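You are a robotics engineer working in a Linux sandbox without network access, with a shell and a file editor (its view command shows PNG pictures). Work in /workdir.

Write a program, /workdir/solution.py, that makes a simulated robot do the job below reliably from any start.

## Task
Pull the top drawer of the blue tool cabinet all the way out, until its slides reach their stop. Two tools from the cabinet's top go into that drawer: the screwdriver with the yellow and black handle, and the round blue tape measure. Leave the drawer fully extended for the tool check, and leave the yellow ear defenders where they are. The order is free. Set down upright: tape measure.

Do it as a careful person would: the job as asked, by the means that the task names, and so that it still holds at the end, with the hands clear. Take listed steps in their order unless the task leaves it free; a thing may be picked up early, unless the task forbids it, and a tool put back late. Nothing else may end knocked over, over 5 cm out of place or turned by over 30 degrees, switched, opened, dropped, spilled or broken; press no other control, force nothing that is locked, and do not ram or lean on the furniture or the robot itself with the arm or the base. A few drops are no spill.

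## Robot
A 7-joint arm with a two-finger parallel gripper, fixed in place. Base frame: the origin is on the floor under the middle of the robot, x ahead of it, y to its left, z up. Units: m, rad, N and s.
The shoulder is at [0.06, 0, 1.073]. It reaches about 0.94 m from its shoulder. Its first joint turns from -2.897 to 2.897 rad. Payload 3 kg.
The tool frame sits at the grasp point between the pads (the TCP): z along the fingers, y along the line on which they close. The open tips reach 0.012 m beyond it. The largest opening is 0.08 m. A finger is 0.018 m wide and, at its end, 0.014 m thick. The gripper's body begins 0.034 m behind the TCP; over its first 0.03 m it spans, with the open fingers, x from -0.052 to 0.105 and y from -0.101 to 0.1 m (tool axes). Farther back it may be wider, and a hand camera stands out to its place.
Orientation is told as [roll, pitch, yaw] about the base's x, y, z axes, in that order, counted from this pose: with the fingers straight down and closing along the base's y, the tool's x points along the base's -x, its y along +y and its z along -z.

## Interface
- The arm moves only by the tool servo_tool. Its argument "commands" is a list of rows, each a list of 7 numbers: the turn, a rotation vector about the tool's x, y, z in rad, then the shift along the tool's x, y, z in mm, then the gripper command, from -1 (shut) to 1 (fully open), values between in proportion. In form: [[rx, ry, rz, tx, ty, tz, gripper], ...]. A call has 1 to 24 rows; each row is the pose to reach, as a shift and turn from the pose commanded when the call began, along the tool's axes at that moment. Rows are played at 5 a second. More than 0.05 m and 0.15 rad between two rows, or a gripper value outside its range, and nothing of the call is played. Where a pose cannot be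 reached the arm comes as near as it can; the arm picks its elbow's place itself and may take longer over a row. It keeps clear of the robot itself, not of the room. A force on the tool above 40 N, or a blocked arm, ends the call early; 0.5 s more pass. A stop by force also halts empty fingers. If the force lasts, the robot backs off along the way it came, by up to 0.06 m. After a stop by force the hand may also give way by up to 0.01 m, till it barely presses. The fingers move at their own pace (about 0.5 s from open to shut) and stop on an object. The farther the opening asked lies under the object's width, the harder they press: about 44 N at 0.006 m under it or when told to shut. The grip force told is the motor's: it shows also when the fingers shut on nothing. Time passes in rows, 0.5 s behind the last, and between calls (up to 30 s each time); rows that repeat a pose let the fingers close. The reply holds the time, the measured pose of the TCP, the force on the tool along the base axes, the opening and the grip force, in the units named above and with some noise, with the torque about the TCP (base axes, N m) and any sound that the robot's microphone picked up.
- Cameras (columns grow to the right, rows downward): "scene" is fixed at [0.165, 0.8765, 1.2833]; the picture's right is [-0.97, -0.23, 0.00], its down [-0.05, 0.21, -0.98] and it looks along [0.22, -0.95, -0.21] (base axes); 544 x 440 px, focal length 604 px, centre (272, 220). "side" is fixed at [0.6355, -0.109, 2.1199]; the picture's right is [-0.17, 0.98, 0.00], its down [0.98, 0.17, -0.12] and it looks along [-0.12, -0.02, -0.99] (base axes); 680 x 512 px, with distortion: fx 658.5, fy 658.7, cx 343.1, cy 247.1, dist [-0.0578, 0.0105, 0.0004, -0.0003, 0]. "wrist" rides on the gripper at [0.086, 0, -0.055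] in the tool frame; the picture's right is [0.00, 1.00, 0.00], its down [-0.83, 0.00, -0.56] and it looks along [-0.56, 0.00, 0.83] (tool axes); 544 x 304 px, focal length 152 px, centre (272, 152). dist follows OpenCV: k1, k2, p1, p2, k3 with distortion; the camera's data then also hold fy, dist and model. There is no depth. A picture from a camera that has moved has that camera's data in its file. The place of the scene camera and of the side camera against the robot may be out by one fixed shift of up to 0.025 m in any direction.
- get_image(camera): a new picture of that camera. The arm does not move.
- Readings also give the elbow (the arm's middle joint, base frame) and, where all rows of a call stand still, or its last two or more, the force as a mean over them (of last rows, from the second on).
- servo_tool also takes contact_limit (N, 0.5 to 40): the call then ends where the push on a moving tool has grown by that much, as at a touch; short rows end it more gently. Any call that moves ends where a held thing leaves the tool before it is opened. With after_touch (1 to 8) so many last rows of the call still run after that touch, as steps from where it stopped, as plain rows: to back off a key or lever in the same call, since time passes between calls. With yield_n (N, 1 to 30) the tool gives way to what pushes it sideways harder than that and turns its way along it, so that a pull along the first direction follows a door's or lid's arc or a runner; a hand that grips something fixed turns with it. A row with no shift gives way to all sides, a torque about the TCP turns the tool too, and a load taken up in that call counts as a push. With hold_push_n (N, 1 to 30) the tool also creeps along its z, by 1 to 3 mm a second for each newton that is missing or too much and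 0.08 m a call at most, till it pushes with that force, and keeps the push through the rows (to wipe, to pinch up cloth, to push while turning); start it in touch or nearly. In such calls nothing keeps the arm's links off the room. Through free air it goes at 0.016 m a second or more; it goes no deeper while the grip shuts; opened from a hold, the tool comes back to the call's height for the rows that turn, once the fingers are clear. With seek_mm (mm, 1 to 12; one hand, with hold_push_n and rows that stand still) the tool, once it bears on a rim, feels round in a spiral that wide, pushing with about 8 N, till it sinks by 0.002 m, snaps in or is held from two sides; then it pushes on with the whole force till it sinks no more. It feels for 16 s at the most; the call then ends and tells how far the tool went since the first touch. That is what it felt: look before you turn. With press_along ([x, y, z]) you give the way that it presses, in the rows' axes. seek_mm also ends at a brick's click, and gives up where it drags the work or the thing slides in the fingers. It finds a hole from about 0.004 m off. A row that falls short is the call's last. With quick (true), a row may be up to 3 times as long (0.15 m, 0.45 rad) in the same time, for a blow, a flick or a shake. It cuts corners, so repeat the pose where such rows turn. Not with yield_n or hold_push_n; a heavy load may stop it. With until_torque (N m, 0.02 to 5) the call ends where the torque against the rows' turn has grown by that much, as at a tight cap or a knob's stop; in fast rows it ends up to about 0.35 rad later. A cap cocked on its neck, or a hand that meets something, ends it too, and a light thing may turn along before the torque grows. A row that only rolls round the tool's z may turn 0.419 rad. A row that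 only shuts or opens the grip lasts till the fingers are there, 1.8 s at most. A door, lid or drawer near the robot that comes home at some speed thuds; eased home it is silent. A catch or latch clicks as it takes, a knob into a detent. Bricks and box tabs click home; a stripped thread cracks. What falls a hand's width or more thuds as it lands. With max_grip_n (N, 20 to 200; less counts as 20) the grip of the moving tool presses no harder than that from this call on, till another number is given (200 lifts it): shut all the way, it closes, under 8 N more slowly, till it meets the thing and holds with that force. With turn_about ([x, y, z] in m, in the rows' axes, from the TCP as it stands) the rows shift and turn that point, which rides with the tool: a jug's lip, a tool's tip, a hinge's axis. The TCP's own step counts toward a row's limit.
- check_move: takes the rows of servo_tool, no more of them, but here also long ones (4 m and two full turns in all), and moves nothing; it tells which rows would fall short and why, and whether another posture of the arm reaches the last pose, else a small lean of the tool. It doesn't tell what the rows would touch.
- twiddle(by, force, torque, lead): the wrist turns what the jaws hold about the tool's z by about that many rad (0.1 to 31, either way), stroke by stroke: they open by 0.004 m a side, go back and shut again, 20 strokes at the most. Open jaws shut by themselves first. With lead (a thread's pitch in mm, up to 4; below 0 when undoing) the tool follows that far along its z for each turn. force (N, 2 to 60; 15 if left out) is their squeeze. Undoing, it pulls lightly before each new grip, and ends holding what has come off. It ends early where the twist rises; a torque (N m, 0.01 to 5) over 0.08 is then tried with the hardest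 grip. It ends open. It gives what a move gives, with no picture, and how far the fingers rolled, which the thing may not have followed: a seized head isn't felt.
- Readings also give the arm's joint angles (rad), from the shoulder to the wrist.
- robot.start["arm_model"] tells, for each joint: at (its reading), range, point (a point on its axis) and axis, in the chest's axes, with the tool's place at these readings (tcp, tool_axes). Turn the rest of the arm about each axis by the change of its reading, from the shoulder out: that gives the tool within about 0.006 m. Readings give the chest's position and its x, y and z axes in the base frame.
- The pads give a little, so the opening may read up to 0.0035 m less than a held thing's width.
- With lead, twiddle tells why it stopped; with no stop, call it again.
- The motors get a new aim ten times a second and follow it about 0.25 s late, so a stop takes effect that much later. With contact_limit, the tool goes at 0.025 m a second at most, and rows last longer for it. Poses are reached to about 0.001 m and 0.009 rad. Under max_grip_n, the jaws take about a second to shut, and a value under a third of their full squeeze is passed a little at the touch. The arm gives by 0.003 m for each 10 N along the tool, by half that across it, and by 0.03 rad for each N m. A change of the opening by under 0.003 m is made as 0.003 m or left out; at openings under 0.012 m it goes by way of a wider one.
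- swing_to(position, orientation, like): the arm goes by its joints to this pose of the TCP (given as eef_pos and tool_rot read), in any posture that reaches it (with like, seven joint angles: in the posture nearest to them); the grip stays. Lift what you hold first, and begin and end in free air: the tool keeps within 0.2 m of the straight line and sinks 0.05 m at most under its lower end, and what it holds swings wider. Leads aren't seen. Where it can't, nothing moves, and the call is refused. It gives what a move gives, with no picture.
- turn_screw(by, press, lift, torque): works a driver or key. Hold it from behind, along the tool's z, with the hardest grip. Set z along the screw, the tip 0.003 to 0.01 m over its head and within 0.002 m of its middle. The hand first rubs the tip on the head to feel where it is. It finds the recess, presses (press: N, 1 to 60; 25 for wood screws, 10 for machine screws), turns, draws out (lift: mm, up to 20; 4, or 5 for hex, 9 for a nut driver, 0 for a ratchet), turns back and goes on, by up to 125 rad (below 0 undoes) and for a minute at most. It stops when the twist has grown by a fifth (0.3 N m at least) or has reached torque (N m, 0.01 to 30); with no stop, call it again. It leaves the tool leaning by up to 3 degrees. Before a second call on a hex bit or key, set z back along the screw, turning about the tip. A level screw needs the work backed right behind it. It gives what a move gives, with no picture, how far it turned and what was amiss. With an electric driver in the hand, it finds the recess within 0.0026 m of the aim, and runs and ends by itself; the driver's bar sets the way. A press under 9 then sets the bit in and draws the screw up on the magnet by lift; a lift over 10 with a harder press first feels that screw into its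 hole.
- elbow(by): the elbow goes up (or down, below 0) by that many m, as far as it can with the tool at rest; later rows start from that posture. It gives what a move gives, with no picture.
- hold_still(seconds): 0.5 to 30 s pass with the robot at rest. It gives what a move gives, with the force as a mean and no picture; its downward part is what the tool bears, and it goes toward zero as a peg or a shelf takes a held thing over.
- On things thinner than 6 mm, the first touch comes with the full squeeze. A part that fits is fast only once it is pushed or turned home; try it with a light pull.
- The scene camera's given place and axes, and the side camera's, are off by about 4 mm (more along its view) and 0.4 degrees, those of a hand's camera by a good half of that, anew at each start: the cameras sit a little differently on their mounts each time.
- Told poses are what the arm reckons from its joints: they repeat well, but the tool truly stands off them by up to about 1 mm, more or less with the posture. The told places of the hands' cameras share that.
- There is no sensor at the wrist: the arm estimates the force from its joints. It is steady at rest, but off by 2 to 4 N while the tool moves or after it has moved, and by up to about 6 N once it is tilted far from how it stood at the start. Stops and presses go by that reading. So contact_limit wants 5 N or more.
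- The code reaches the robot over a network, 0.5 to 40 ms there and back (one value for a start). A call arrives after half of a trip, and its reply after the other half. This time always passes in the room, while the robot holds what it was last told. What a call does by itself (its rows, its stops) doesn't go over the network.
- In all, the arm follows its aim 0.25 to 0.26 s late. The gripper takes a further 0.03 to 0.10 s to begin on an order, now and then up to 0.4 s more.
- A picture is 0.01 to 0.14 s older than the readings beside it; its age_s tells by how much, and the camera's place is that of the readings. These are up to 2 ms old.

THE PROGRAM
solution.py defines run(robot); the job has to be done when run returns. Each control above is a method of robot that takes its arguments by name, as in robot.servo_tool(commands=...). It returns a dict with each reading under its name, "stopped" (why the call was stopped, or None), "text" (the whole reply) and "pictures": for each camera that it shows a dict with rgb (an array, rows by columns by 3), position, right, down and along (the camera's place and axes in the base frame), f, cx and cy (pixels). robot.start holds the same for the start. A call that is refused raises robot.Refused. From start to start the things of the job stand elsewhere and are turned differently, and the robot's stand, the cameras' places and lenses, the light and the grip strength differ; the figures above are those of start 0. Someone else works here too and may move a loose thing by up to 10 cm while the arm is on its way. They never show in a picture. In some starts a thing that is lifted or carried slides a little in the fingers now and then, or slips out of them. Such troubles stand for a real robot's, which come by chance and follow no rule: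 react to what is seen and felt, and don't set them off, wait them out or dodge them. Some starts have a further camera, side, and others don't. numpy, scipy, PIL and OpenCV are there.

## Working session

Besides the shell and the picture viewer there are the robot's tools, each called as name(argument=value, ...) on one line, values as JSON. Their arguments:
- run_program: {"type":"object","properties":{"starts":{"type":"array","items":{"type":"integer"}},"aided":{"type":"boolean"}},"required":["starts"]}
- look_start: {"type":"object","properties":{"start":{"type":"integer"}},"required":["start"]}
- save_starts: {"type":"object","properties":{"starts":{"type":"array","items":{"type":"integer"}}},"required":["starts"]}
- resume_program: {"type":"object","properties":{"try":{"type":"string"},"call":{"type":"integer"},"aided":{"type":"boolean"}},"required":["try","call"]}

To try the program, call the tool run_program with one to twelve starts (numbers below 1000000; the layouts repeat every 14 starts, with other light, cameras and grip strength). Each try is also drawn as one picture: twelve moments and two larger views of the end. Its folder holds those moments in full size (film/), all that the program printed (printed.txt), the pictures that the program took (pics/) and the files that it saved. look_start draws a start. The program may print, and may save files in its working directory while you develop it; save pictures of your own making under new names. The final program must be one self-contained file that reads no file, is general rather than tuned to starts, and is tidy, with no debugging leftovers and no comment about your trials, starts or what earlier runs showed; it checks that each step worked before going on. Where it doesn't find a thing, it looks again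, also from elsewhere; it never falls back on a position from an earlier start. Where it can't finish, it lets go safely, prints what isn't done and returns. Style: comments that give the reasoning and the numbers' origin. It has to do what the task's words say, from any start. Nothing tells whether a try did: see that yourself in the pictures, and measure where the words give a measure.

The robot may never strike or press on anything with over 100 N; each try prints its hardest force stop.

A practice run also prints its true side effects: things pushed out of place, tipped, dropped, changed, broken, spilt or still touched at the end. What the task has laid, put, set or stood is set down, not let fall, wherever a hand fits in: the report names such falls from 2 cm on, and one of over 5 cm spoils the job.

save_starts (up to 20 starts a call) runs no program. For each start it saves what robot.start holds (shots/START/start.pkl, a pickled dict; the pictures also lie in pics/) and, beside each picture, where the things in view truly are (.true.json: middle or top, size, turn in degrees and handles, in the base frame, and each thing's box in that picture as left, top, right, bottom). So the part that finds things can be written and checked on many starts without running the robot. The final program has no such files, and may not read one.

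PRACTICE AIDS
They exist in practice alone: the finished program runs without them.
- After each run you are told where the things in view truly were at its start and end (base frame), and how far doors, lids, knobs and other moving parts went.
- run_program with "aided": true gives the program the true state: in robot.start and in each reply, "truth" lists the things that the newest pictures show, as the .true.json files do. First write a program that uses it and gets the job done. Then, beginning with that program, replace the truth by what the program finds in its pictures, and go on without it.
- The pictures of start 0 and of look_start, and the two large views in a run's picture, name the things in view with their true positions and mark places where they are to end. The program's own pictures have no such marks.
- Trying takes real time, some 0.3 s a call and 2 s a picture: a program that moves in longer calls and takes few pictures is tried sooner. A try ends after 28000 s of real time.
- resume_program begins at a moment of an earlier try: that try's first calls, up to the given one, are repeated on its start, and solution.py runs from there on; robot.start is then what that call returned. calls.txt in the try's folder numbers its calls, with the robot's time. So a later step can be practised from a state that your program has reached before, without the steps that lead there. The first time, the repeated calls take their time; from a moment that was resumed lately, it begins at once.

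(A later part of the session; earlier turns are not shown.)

View /workdir/runs/037_start2054/film.png

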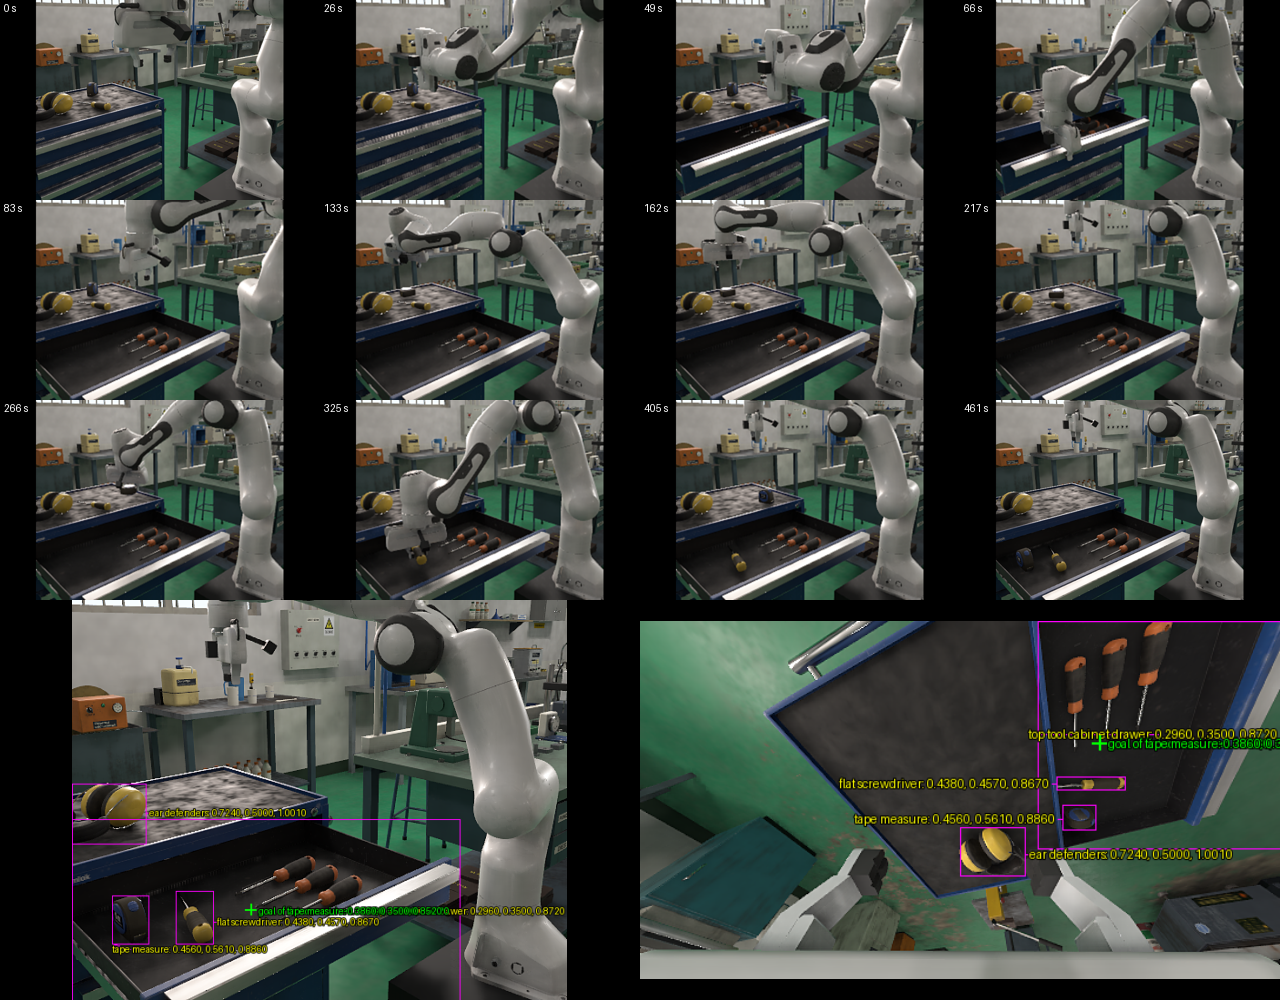

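View /workdir/runs/037_start2051/film.png

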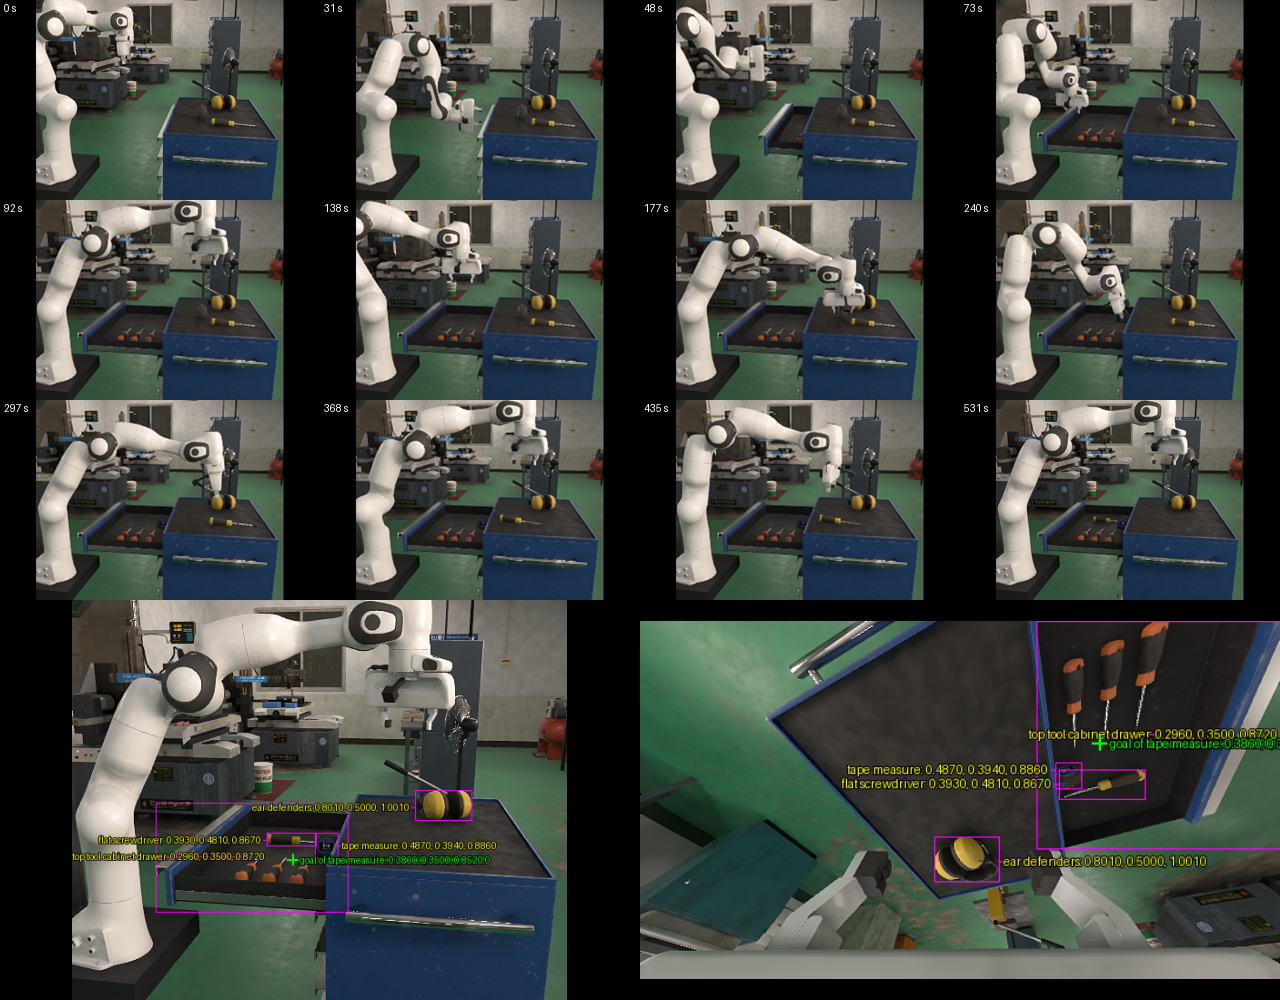

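run_program(starts=[2062,2063,2064,2065,2066,2067,2068,2069,2070,2071,2072,2073])

```text
start 2062: the program ran to its end; ended at 227 s after 116 calls; force stops 0; side effects: none; picture: runs/038_start2062/film.png
truly, at the start (base frame, m): top tool cabinet drawer middle [0.621, 0.4, 0.872], slid to 0.0 (shut 0.0, open 0.375); flat screwdriver middle [0.581, 0.249, 0.975], turned 119.0 degrees; tape measure middle [0.809, 0.195, 0.993], turned 147.0 degrees
truly, at the end (base frame, m): top tool cabinet drawer middle [0.246, 0.4, 0.872], slid to 0.375 (shut 0.0, open 0.375); flat screwdriver middle [0.299, 0.579, 0.867], turned -179.0 degrees; top tool cabinet drawer inside top [0.336, 0.4, 0.852], turned -90.0 degrees; tape measure middle [0.212, 0.509, 0.886], turned 0.0 degrees; ear defenders middle [0.788, 0.55, 1.001], turned 20.0 degrees
truly, parts that move: top tool cabinet drawer slides from 0 (shut) to 375 (open) mm: 0 at the start, 0 to 375 on the way, 375 at the end; second tool cabinet drawer slides from 0 (shut) to 375 (open) mm: 0 at the start, 0 to 0 on the way, 0 at the end; third tool cabinet drawer slides from 0 (shut) to 375 (open) mm: 0 at the start, 0 to 0 on the way, 0 at the end; fourth tool cabinet drawer slides from 0 (shut) to 375 (open) mm: 0 at the start, 0 to 0 on the way, 0 at the end
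Done: the drawer is out at its stop, with the screwdriver and the upright tape measure in it.

start 2063: the program ran to its end; ended at 224 s after 117 calls; force stops 0; side effects: none; picture: runs/038_start2063/film.png
truly, at the start (base frame, m): top tool cabinet drawer middle [0.671, 0.3, 0.872], slid to 0.0 (shut 0.0, open 0.375); flat screwdriver middle [0.777, 0.054, 0.975], turned 27.0 degrees; tape measure middle [0.605, 0.228, 0.993], turned -72.0 degrees
truly, at the end (base frame, m): top tool cabinet drawer middle [0.296, 0.3, 0.872], slid to 0.375 (shut 0.0, open 0.375); flat screwdriver middle [0.445, 0.48, 0.867], turned 30.0 degrees; top tool cabinet drawer inside top [0.386, 0.3, 0.852], turned -90.0 degrees; tape measure middle [0.259, 0.36, 0.886], turned 0.0 degrees; cross screwdriver middle [0.446, 0.2, 0.867], turned 90.0 degrees
truly, parts that move: top tool cabinet drawer slides from 0 (shut) to 375 (open) mm: 0 at the start, 0 to 375 on the way, 375 at the end; second tool cabinet drawer slides from 0 (shut) to 375 (open) mm: 0 at the start, 0 to 0 on the way, 0 at the end; third tool cabinet drawer slides from 0 (shut) to 375 (open) mm: 0 at the start, 0 to 0 on the way, 0 at the end; fourth tool cabinet drawer slides from 0 (shut) to 375 (open) mm: 0 at the start, 0 to 0 on the way, 0 at the end
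Done: the drawer is out at its stop, with the screwdriver and the upright tape measure in it.

start 2064: the program ran to its end; ended at 222 s after 115 calls; force stops 0; side effects: none; picture: runs/038_start2064/film.png
truly, at the start (base frame, m): top tool cabinet drawer middle [0.521, 0.5, 0.872], slid to 0.0 (shut 0.0, open 0.375); flat screwdriver middle [0.641, 0.431, 0.975], turned 24.0 degrees; tape measure middle [0.502, 0.575, 0.993], turned -142.0 degrees
truly, at the end (base frame, m): top tool cabinet drawer middle [0.146, 0.5, 0.872], slid to 0.375 (shut 0.0, open 0.375); flat screwdriver middle [0.26, 0.649, 0.867], turned 0.0 degrees; top tool cabinet drawer inside top [0.236, 0.5, 0.852], turned -90.0 degrees; tape measure middle [0.307, 0.741, 0.886], turned -166.0 degrees; ear defenders middle [0.729, 0.65, 1.001], turned 20.0 degrees
truly, parts that move: top tool cabinet drawer slides from 0 (shut) to 375 (open) mm: 0 at the start, 0 to 375 on the way, 375 at the end; second tool cabinet drawer slides from 0 (shut) to 375 (open) mm: 0 at the start, 0 to 0 on the way, 0 at the end; third tool cabinet drawer slides from 0 (shut) to 375 (open) mm: 0 at the start, 0 to 0 on the way, 0 at the end; fourth tool cabinet drawer slides from 0 (shut) to 375 (open) mm: 0 at the start, 0 to 0 on the way, 0 at the end
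Done: the drawer is out at its stop, with the screwdriver and the upright tape measure in it.

start 2065: the program ran to its end; ended at 221 s after 113 calls; force stops 0; side effects: none; picture: runs/038_start2065/film.png
truly, at the start (base frame, m): top tool cabinet drawer middle [0.671, 0.35, 0.872], slid to 0.0 (shut 0.0, open 0.375); flat screwdriver middle [0.85, 0.174, 0.975], turned -2.0 degrees; tape measure middle [0.699, 0.269, 0.993], turned 101.0 degrees
truly, at the end (base frame, m): top tool cabinet drawer middle [0.296, 0.35, 0.872], slid to 0.375 (shut 0.0, open 0.375); flat screwdriver middle [0.415, 0.531, 0.867], turned 32.0 degrees; top tool cabinet drawer inside top [0.386, 0.35, 0.852], turned -90.0 degrees; tape measure middle [0.245, 0.395, 0.886], turned 15.0 degrees; ear defenders middle [0.801, 0.5, 1.001], turned 20.0 degrees
truly, parts that move: top tool cabinet drawer slides from 0 (shut) to 375 (open) mm: 0 at the start, 0 to 375 on the way, 375 at the end; second tool cabinet drawer slides from 0 (shut) to 375 (open) mm: 0 at the start, 0 to 0 on the way, 0 at the end; third tool cabinet drawer slides from 0 (shut) to 375 (open) mm: 0 at the start, 0 to 0 on the way, 0 at the end; fourth tool cabinet drawer slides from 0 (shut) to 375 (open) mm: 0 at the start, 0 to 0 on the way, 0 at the end
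Done: the drawer is out at its stop, with the screwdriver and the upright tape measure in it.

start 2066: the program ran to its end; ended at 225 s after 113 calls; force stops 0; side effects: none; picture: runs/038_start2066/film.png
truly, at the start (base frame, m): top tool cabinet drawer middle [0.671, 0.35, 0.872], slid to 0.0 (shut 0.0, open 0.375); flat screwdriver middle [0.574, 0.16, 0.975], turned 90.0 degrees; tape measure middle [0.681, 0.178, 0.993], turned -147.0 degrees
truly, at the end (base frame, m): top tool cabinet drawer middle [0.296, 0.35, 0.872], slid to 0.375 (shut 0.0, open 0.375); flat screwdriver middle [0.351, 0.522, 0.867], turned -179.0 degrees; top tool cabinet drawer inside top [0.386, 0.35, 0.852], turned -90.0 degrees; tape measure middle [0.277, 0.426, 0.886], turned -15.0 degrees; ear defenders middle [0.724, 0.5, 1.001], turned 20.0 degrees
truly, parts that move: top tool cabinet drawer slides from 0 (shut) to 375 (open) mm: 0 at the start, 0 to 375 on the way, 375 at the end; second tool cabinet drawer slides from 0 (shut) to 375 (open) mm: 0 at the start, 0 to 0 on the way, 0 at the end; third tool cabinet drawer slides from 0 (shut) to 375 (open) mm: 0 at the start, 0 to 0 on the way, 0 at the end; fourth tool cabinet drawer slides from 0 (shut) to 375 (open) mm: 0 at the start, 0 to 0 on the way, 0 at the end
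Done: the drawer is out at its stop, with the screwdriver and the upright tape measure in it.

start 2067: the program ran to its end; ended at 272 s after 138 calls; force stops 0; side effects: none; picture: runs/038_start2067/film.png
truly, at the start (base frame, m): top tool cabinet drawer middle [0.671, 0.4, 0.872], slid to 0.0 (shut 0.0, open 0.375); flat screwdriver middle [0.65, 0.334, 0.975], turned 78.0 degrees; tape measure middle [0.851, 0.098, 0.993], turned 164.0 degrees
truly, at the end (base frame, m): top tool cabinet drawer middle [0.296, 0.4, 0.872], slid to 0.375 (shut 0.0, open 0.375); flat screwdriver middle [0.391, 0.522, 0.867], turned 16.0 degrees; top tool cabinet drawer inside top [0.386, 0.4, 0.852], turned -90.0 degrees; tape measure middle [0.485, 0.461, 0.886], turned -179.0 degrees
truly, parts that move: top tool cabinet drawer slides from 0 (shut) to 375 (open) mm: 0 at the start, 0 to 375 on the way, 375 at the end; second tool cabinet drawer slides from 0 (shut) to 375 (open) mm: 0 at the start, 0 to 0 on the way, 0 at the end; third tool cabinet drawer slides from 0 (shut) to 375 (open) mm: 0 at the start, 0 to 0 on the way, 0 at the end; fourth tool cabinet drawer slides from 0 (shut) to 375 (open) mm: 0 at the start, 0 to 0 on the way, 0 at the end
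Setback: the arm did not get where it was sent (stopped in row 12: the held thing left the tool; the commanded pose is now the measured one); looking again.
Done: the drawer is out at its stop, with the screwdriver and the upright tape measure in it.

start 2068: the program ran to its end; ended at 220 s after 112 calls; force stops 0; side effects: none; picture: runs/038_start2068/film.png
truly, at the start (base frame, m): top tool cabinet drawer middle [0.671, 0.35, 0.872], slid to 0.0 (shut 0.0, open 0.375); flat screwdriver middle [0.697, 0.315, 0.975], turned 15.0 degrees; tape measure middle [0.871, 0.214, 0.993], turned 126.0 degrees
truly, at the end (base frame, m): top tool cabinet drawer middle [0.296, 0.35, 0.872], slid to 0.375 (shut 0.0, open 0.375); flat screwdriver middle [0.387, 0.485, 0.867], turned -29.0 degrees; top tool cabinet drawer inside top [0.386, 0.35, 0.852], turned -90.0 degrees; tape measure middle [0.243, 0.393, 0.886], turned -15.0 degrees; ear defenders middle [0.724, 0.5, 1.001], turned 20.0 degrees
truly, parts that move: top tool cabinet drawer slides from 0 (shut) to 375 (open) mm: 0 at the start, 0 to 375 on the way, 375 at the end; second tool cabinet drawer slides from 0 (shut) to 375 (open) mm: 0 at the start, 0 to 0 on the way, 0 at the end; third tool cabinet drawer slides from 0 (shut) to 375 (open) mm: 0 at the start, 0 to 0 on the way, 0 at the end; fourth tool cabinet drawer slides from 0 (shut) to 375 (open) mm: 0 at the start, 0 to 0 on the way, 0 at the end
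Done: the drawer is out at its stop, with the screwdriver and the upright tape measure in it.

start 2069: the program ran to its end; ended at 215 s after 113 calls; force stops 0; side effects: none; picture: runs/038_start2069/film.png
truly, at the start (base frame, m): top tool cabinet drawer middle [0.722, 0.127, 0.872], slid to 0.0 (shut 0.0, open 0.375); flat screwdriver middle [0.671, 0.142, 0.975], turned -148.0 degrees; tape measure middle [0.745, -0.183, 0.993], turned 93.0 degrees
truly, at the end (base frame, m): top tool cabinet drawer middle [0.457, 0.392, 0.872], slid to 0.375 (shut 0.0, open 0.375); flat screwdriver middle [0.586, 0.452, 0.867], turned 164.0 degrees; top tool cabinet drawer inside top [0.52, 0.328, 0.852], turned -135.0 degrees; tape measure middle [0.612, 0.299, 0.886], turned 150.0 degrees; ear defenders middle [0.924, 0.137, 1.001], turned -25.0 degrees
truly, parts that move: top tool cabinet drawer slides from 0 (shut) to 375 (open) mm: 0 at the start, 0 to 375 on the way, 375 at the end; second tool cabinet drawer slides from 0 (shut) to 375 (open) mm: 0 at the start, 0 to 0 on the way, 0 at the end; third tool cabinet drawer slides from 0 (shut) to 375 (open) mm: 0 at the start, 0 to 0 on the way, 0 at the end; fourth tool cabinet drawer slides from 0 (shut) to 375 (open) mm: 0 at the start, 0 to 0 on the way, 0 at the end
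Done: the drawer is out at its stop, with the screwdriver and the upright tape measure in it.

start 2070: the program ran to its end; ended at 344 s after 172 calls; force stops 0; side effects: none; picture: runs/038_start2070/film.png
truly, at the start (base frame, m): top tool cabinet drawer middle [0.35, -0.621, 0.872], slid to 0.0 (shut 0.0, open 0.375); flat screwdriver middle [0.182, -0.661, 0.975], turned 65.0 degrees; tape measure middle [0.197, -0.837, 0.993], turned 4.0 degrees
truly, at the end (base frame, m): top tool cabinet drawer middle [0.35, -0.246, 0.872], slid to 0.375 (shut 0.0, open 0.375); flat screwdriver middle [0.469, -0.278, 0.867], turned 121.0 degrees; top tool cabinet drawer inside top [0.35, -0.336, 0.852], turned -180.0 degrees; tape measure middle [0.591, -0.421, 0.886], turned 90.0 degrees; cross screwdriver middle [0.25, -0.396, 0.867], turned 0.0 degrees
truly, parts that move: top tool cabinet drawer slides from 0 (shut) to 375 (open) mm: 0 at the start, 0 to 375 on the way, 375 at the end; second tool cabinet drawer slides from 0 (shut) to 375 (open) mm: 0 at the start, 0 to 0 on the way, 0 at the end; third tool cabinet drawer slides from 0 (shut) to 375 (open) mm: 0 at the start, 0 to 0 on the way, 0 at the end; fourth tool cabinet drawer slides from 0 (shut) to 375 (open) mm: 0 at the start, 0 to 0 on the way, 0 at the end
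Setback: the arm did not get where it was sent (stopped in row 3: the held thing left the tool; the commanded pose is now the measured one); looking again.
Setback: the arm did not get where it was sent (stopped in row 10: the held thing left the tool; the commanded pose is now the measured one); looking again.
Done: the drawer is out at its stop, with the screwdriver and the upright tape measure in it.

start 2071: the program ran to its end; ended at 248 s after 133 calls; force stops 0; side effects: none; picture: runs/038_start2071/film.png
truly, at the start (base frame, m): top tool cabinet drawer middle [0.621, 0.35, 0.872], slid to 0.0 (shut 0.0, open 0.375); flat screwdriver middle [0.75, 0.169, 0.975], turned 174.0 degrees; tape measure middle [0.591, 0.346, 0.993], turned 39.0 degrees
truly, at the end (base frame, m): top tool cabinet drawer middle [0.279, 0.35, 0.872], slid to 0.3418 (shut 0.0, open 0.375); flat screwdriver middle [0.345, 0.454, 0.867], turned 179.0 degrees; top tool cabinet drawer inside top [0.369, 0.35, 0.852], turned -90.0 degrees; tape measure middle [0.224, 0.382, 0.886], turned 0.0 degrees; ear defenders middle [0.868, 0.5, 1.001], turned 20.0 degrees
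truly, parts that move: top tool cabinet drawer slides from 0 (shut) to 375 (open) mm: 0 at the start, 0 to 342 on the way, 341.8 at the end; second tool cabinet drawer slides from 0 (shut) to 375 (open) mm: 0 at the start, 0 to 0 on the way, 0 at the end; third tool cabinet drawer slides from 0 (shut) to 375 (open) mm: 0 at the start, 0 to 0 on the way, 0 at the end; fourth tool cabinet drawer slides from 0 (shut) to 375 (open) mm: 0 at the start, 0 to 0 on the way, 0 at the end
Setback: the drawer sticks before its stop; looking again.
Not done: something bars the drawer's way 0.033 m before its slides' stop.

start 2072: the program ran to its end; ended at 261 s after 137 calls; force stops 0; side effects: none; picture: runs/038_start2072/film.png
truly, at the start (base frame, m): top tool cabinet drawer middle [0.722, -0.227, 0.872], slid to 0.0 (shut 0.0, open 0.375); flat screwdriver middle [0.785, -0.404, 0.975], turned -29.0 degrees; tape measure middle [0.645, -0.444, 0.993], turned 46.0 degrees
truly, at the end (base frame, m): top tool cabinet drawer middle [0.457, 0.038, 0.872], slid to 0.375 (shut 0.0, open 0.375); flat screwdriver middle [0.681, 0.057, 0.867], turned -33.0 degrees; top tool cabinet drawer inside top [0.52, -0.025, 0.852], turned -135.0 degrees; tape measure middle [0.612, -0.074, 0.886], turned 135.0 degrees; ear defenders middle [0.946, -0.239, 1.001], turned -25.0 degrees; cross screwdriver middle [0.492, -0.139, 0.867], turned 45.0 degrees
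truly, parts that move: top tool cabinet drawer slides from 0 (shut) to 375 (open) mm: 0 at the start, 0 to 375 on the way, 375 at the end; second tool cabinet drawer slides from 0 (shut) to 375 (open) mm: 0 at the start, 0 to 0 on the way, 0 at the end; third tool cabinet drawer slides from 0 (shut) to 375 (open) mm: 0 at the start, 0 to 0 on the way, 0 at the end; fourth tool cabinet drawer slides from 0 (shut) to 375 (open) mm: 0 at the start, 0 to 0 on the way, 0 at the end
Setback: the screwdriver is not between the jaws; looking again.
Done: the drawer is out at its stop, with the screwdriver and the upright tape measure in it.

start 2073: the program ran to its end; ended at 220 s after 112 calls; force stops 0; side effects: none; picture: runs/038_start2073/film.png
truly, at the start (base frame, m): top tool cabinet drawer middle [0.671, 0.4, 0.872], slid to 0.0 (shut 0.0, open 0.375); flat screwdriver middle [0.73, 0.146, 0.975], turned 46.0 degrees; tape measure middle [0.803, 0.297, 0.993], turned 4.0 degrees
truly, at the end (base frame, m): top tool cabinet drawer middle [0.296, 0.4, 0.872], slid to 0.375 (shut 0.0, open 0.375); flat screwdriver middle [0.401, 0.578, 0.867], turned 30.0 degrees; top tool cabinet drawer inside top [0.386, 0.4, 0.852], turned -90.0 degrees; tape measure middle [0.501, 0.414, 0.886], turned 0.0 degrees; ear defenders middle [0.714, 0.55, 1.001], turned 20.0 degrees
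truly, parts that move: top tool cabinet drawer slides from 0 (shut) to 375 (open) mm: 0 at the start, 0 to 375 on the way, 375 at the end; second tool cabinet drawer slides from 0 (shut) to 375 (open) mm: 0 at the start, 0 to 0 on the way, 0 at the end; third tool cabinet drawer slides from 0 (shut) to 375 (open) mm: 0 at the start, 0 to 0 on the way, 0 at the end; fourth tool cabinet drawer slides from 0 (shut) to 375 (open) mm: 0 at the start, 0 to 0 on the way, 0 at the end
Done: the drawer is out at its stop, with the screwdriver and the upright tape measure in it.
```

```bash
cd /workdir && cmp solution.py final_v4.py && echo same && python3 -m py_compile solution.py && wc -l solution.py && grep -nE "pickle|open\(|truth|imwrite" solution.py; sed -n 1,40p solution.py
```

```text
same
1434 solution.py
"""Pull the top drawer of the blue tool cabinet out to its stop and set the tape
measure (upright) and the yellow screwdriver down in it.

Only the wrist camera is used: it can be taken anywhere, and its place is best known.
The cabinet is found by its blue rim, the loose things by fitting small coloured
models to the pictures. Every movement is rehearsed on a model of the arm and of
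the cabinet first, and whatever comes near a surface goes slowly and by touch.
All lengths are in metres, all angles in radians.
"""
import contextlib
import copy
import itertools
from collections import namedtuple

import cv2
import numpy as np
from scipy import ndimage
from scipy.spatial.transform import Rotation

X, Y, Z = np.eye(3)

# The cabinet, measured by touch and by triangulation. Its own frame has the origin
# on the floor under the middle of the front face; u points out of the front, the
# way that the drawer opens, and v along the front.
WIDTH, DEPTH, RIM = 0.680, 0.460, 0.008
MAT_Z, RIM_Z = 0.960, 0.970
BAR_V, BAR_Z = 0.410, 0.900          # the push bar on its side
# The drawer. Its pull is an L-shaped strip, a flat plate with a lip hanging down.
TRAVEL = 0.375                       # what the slides allow; the stop itself is felt
RECESS = 0.049                       # so much of the drawer then stays under the top
FLOOR_Z, WALL_Z, FRONT_Z = 0.852, 0.912, 0.931
INSIDE_V, FRONT_V, FRONT_THICK = 0.300, 0.310, 0.018
PULL_V, PULL_OUT = 0.293, 0.034      # half the pull's length; how far it stands out
LIP_Z = 0.916                        # the lip's middle

# Where things can rest: the height, and the least and greatest (u, v).
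Floor = namedtuple("Floor", "height low high")
TOP = Floor(MAT_Z, (-DEPTH, -WIDTH / 2), (0.0, WIDTH / 2))
DRAWER = Floor(FLOOR_Z, (-RECESS, -INSIDE_V), (TRAVEL - FRONT_THICK, INSIDE_V))
```

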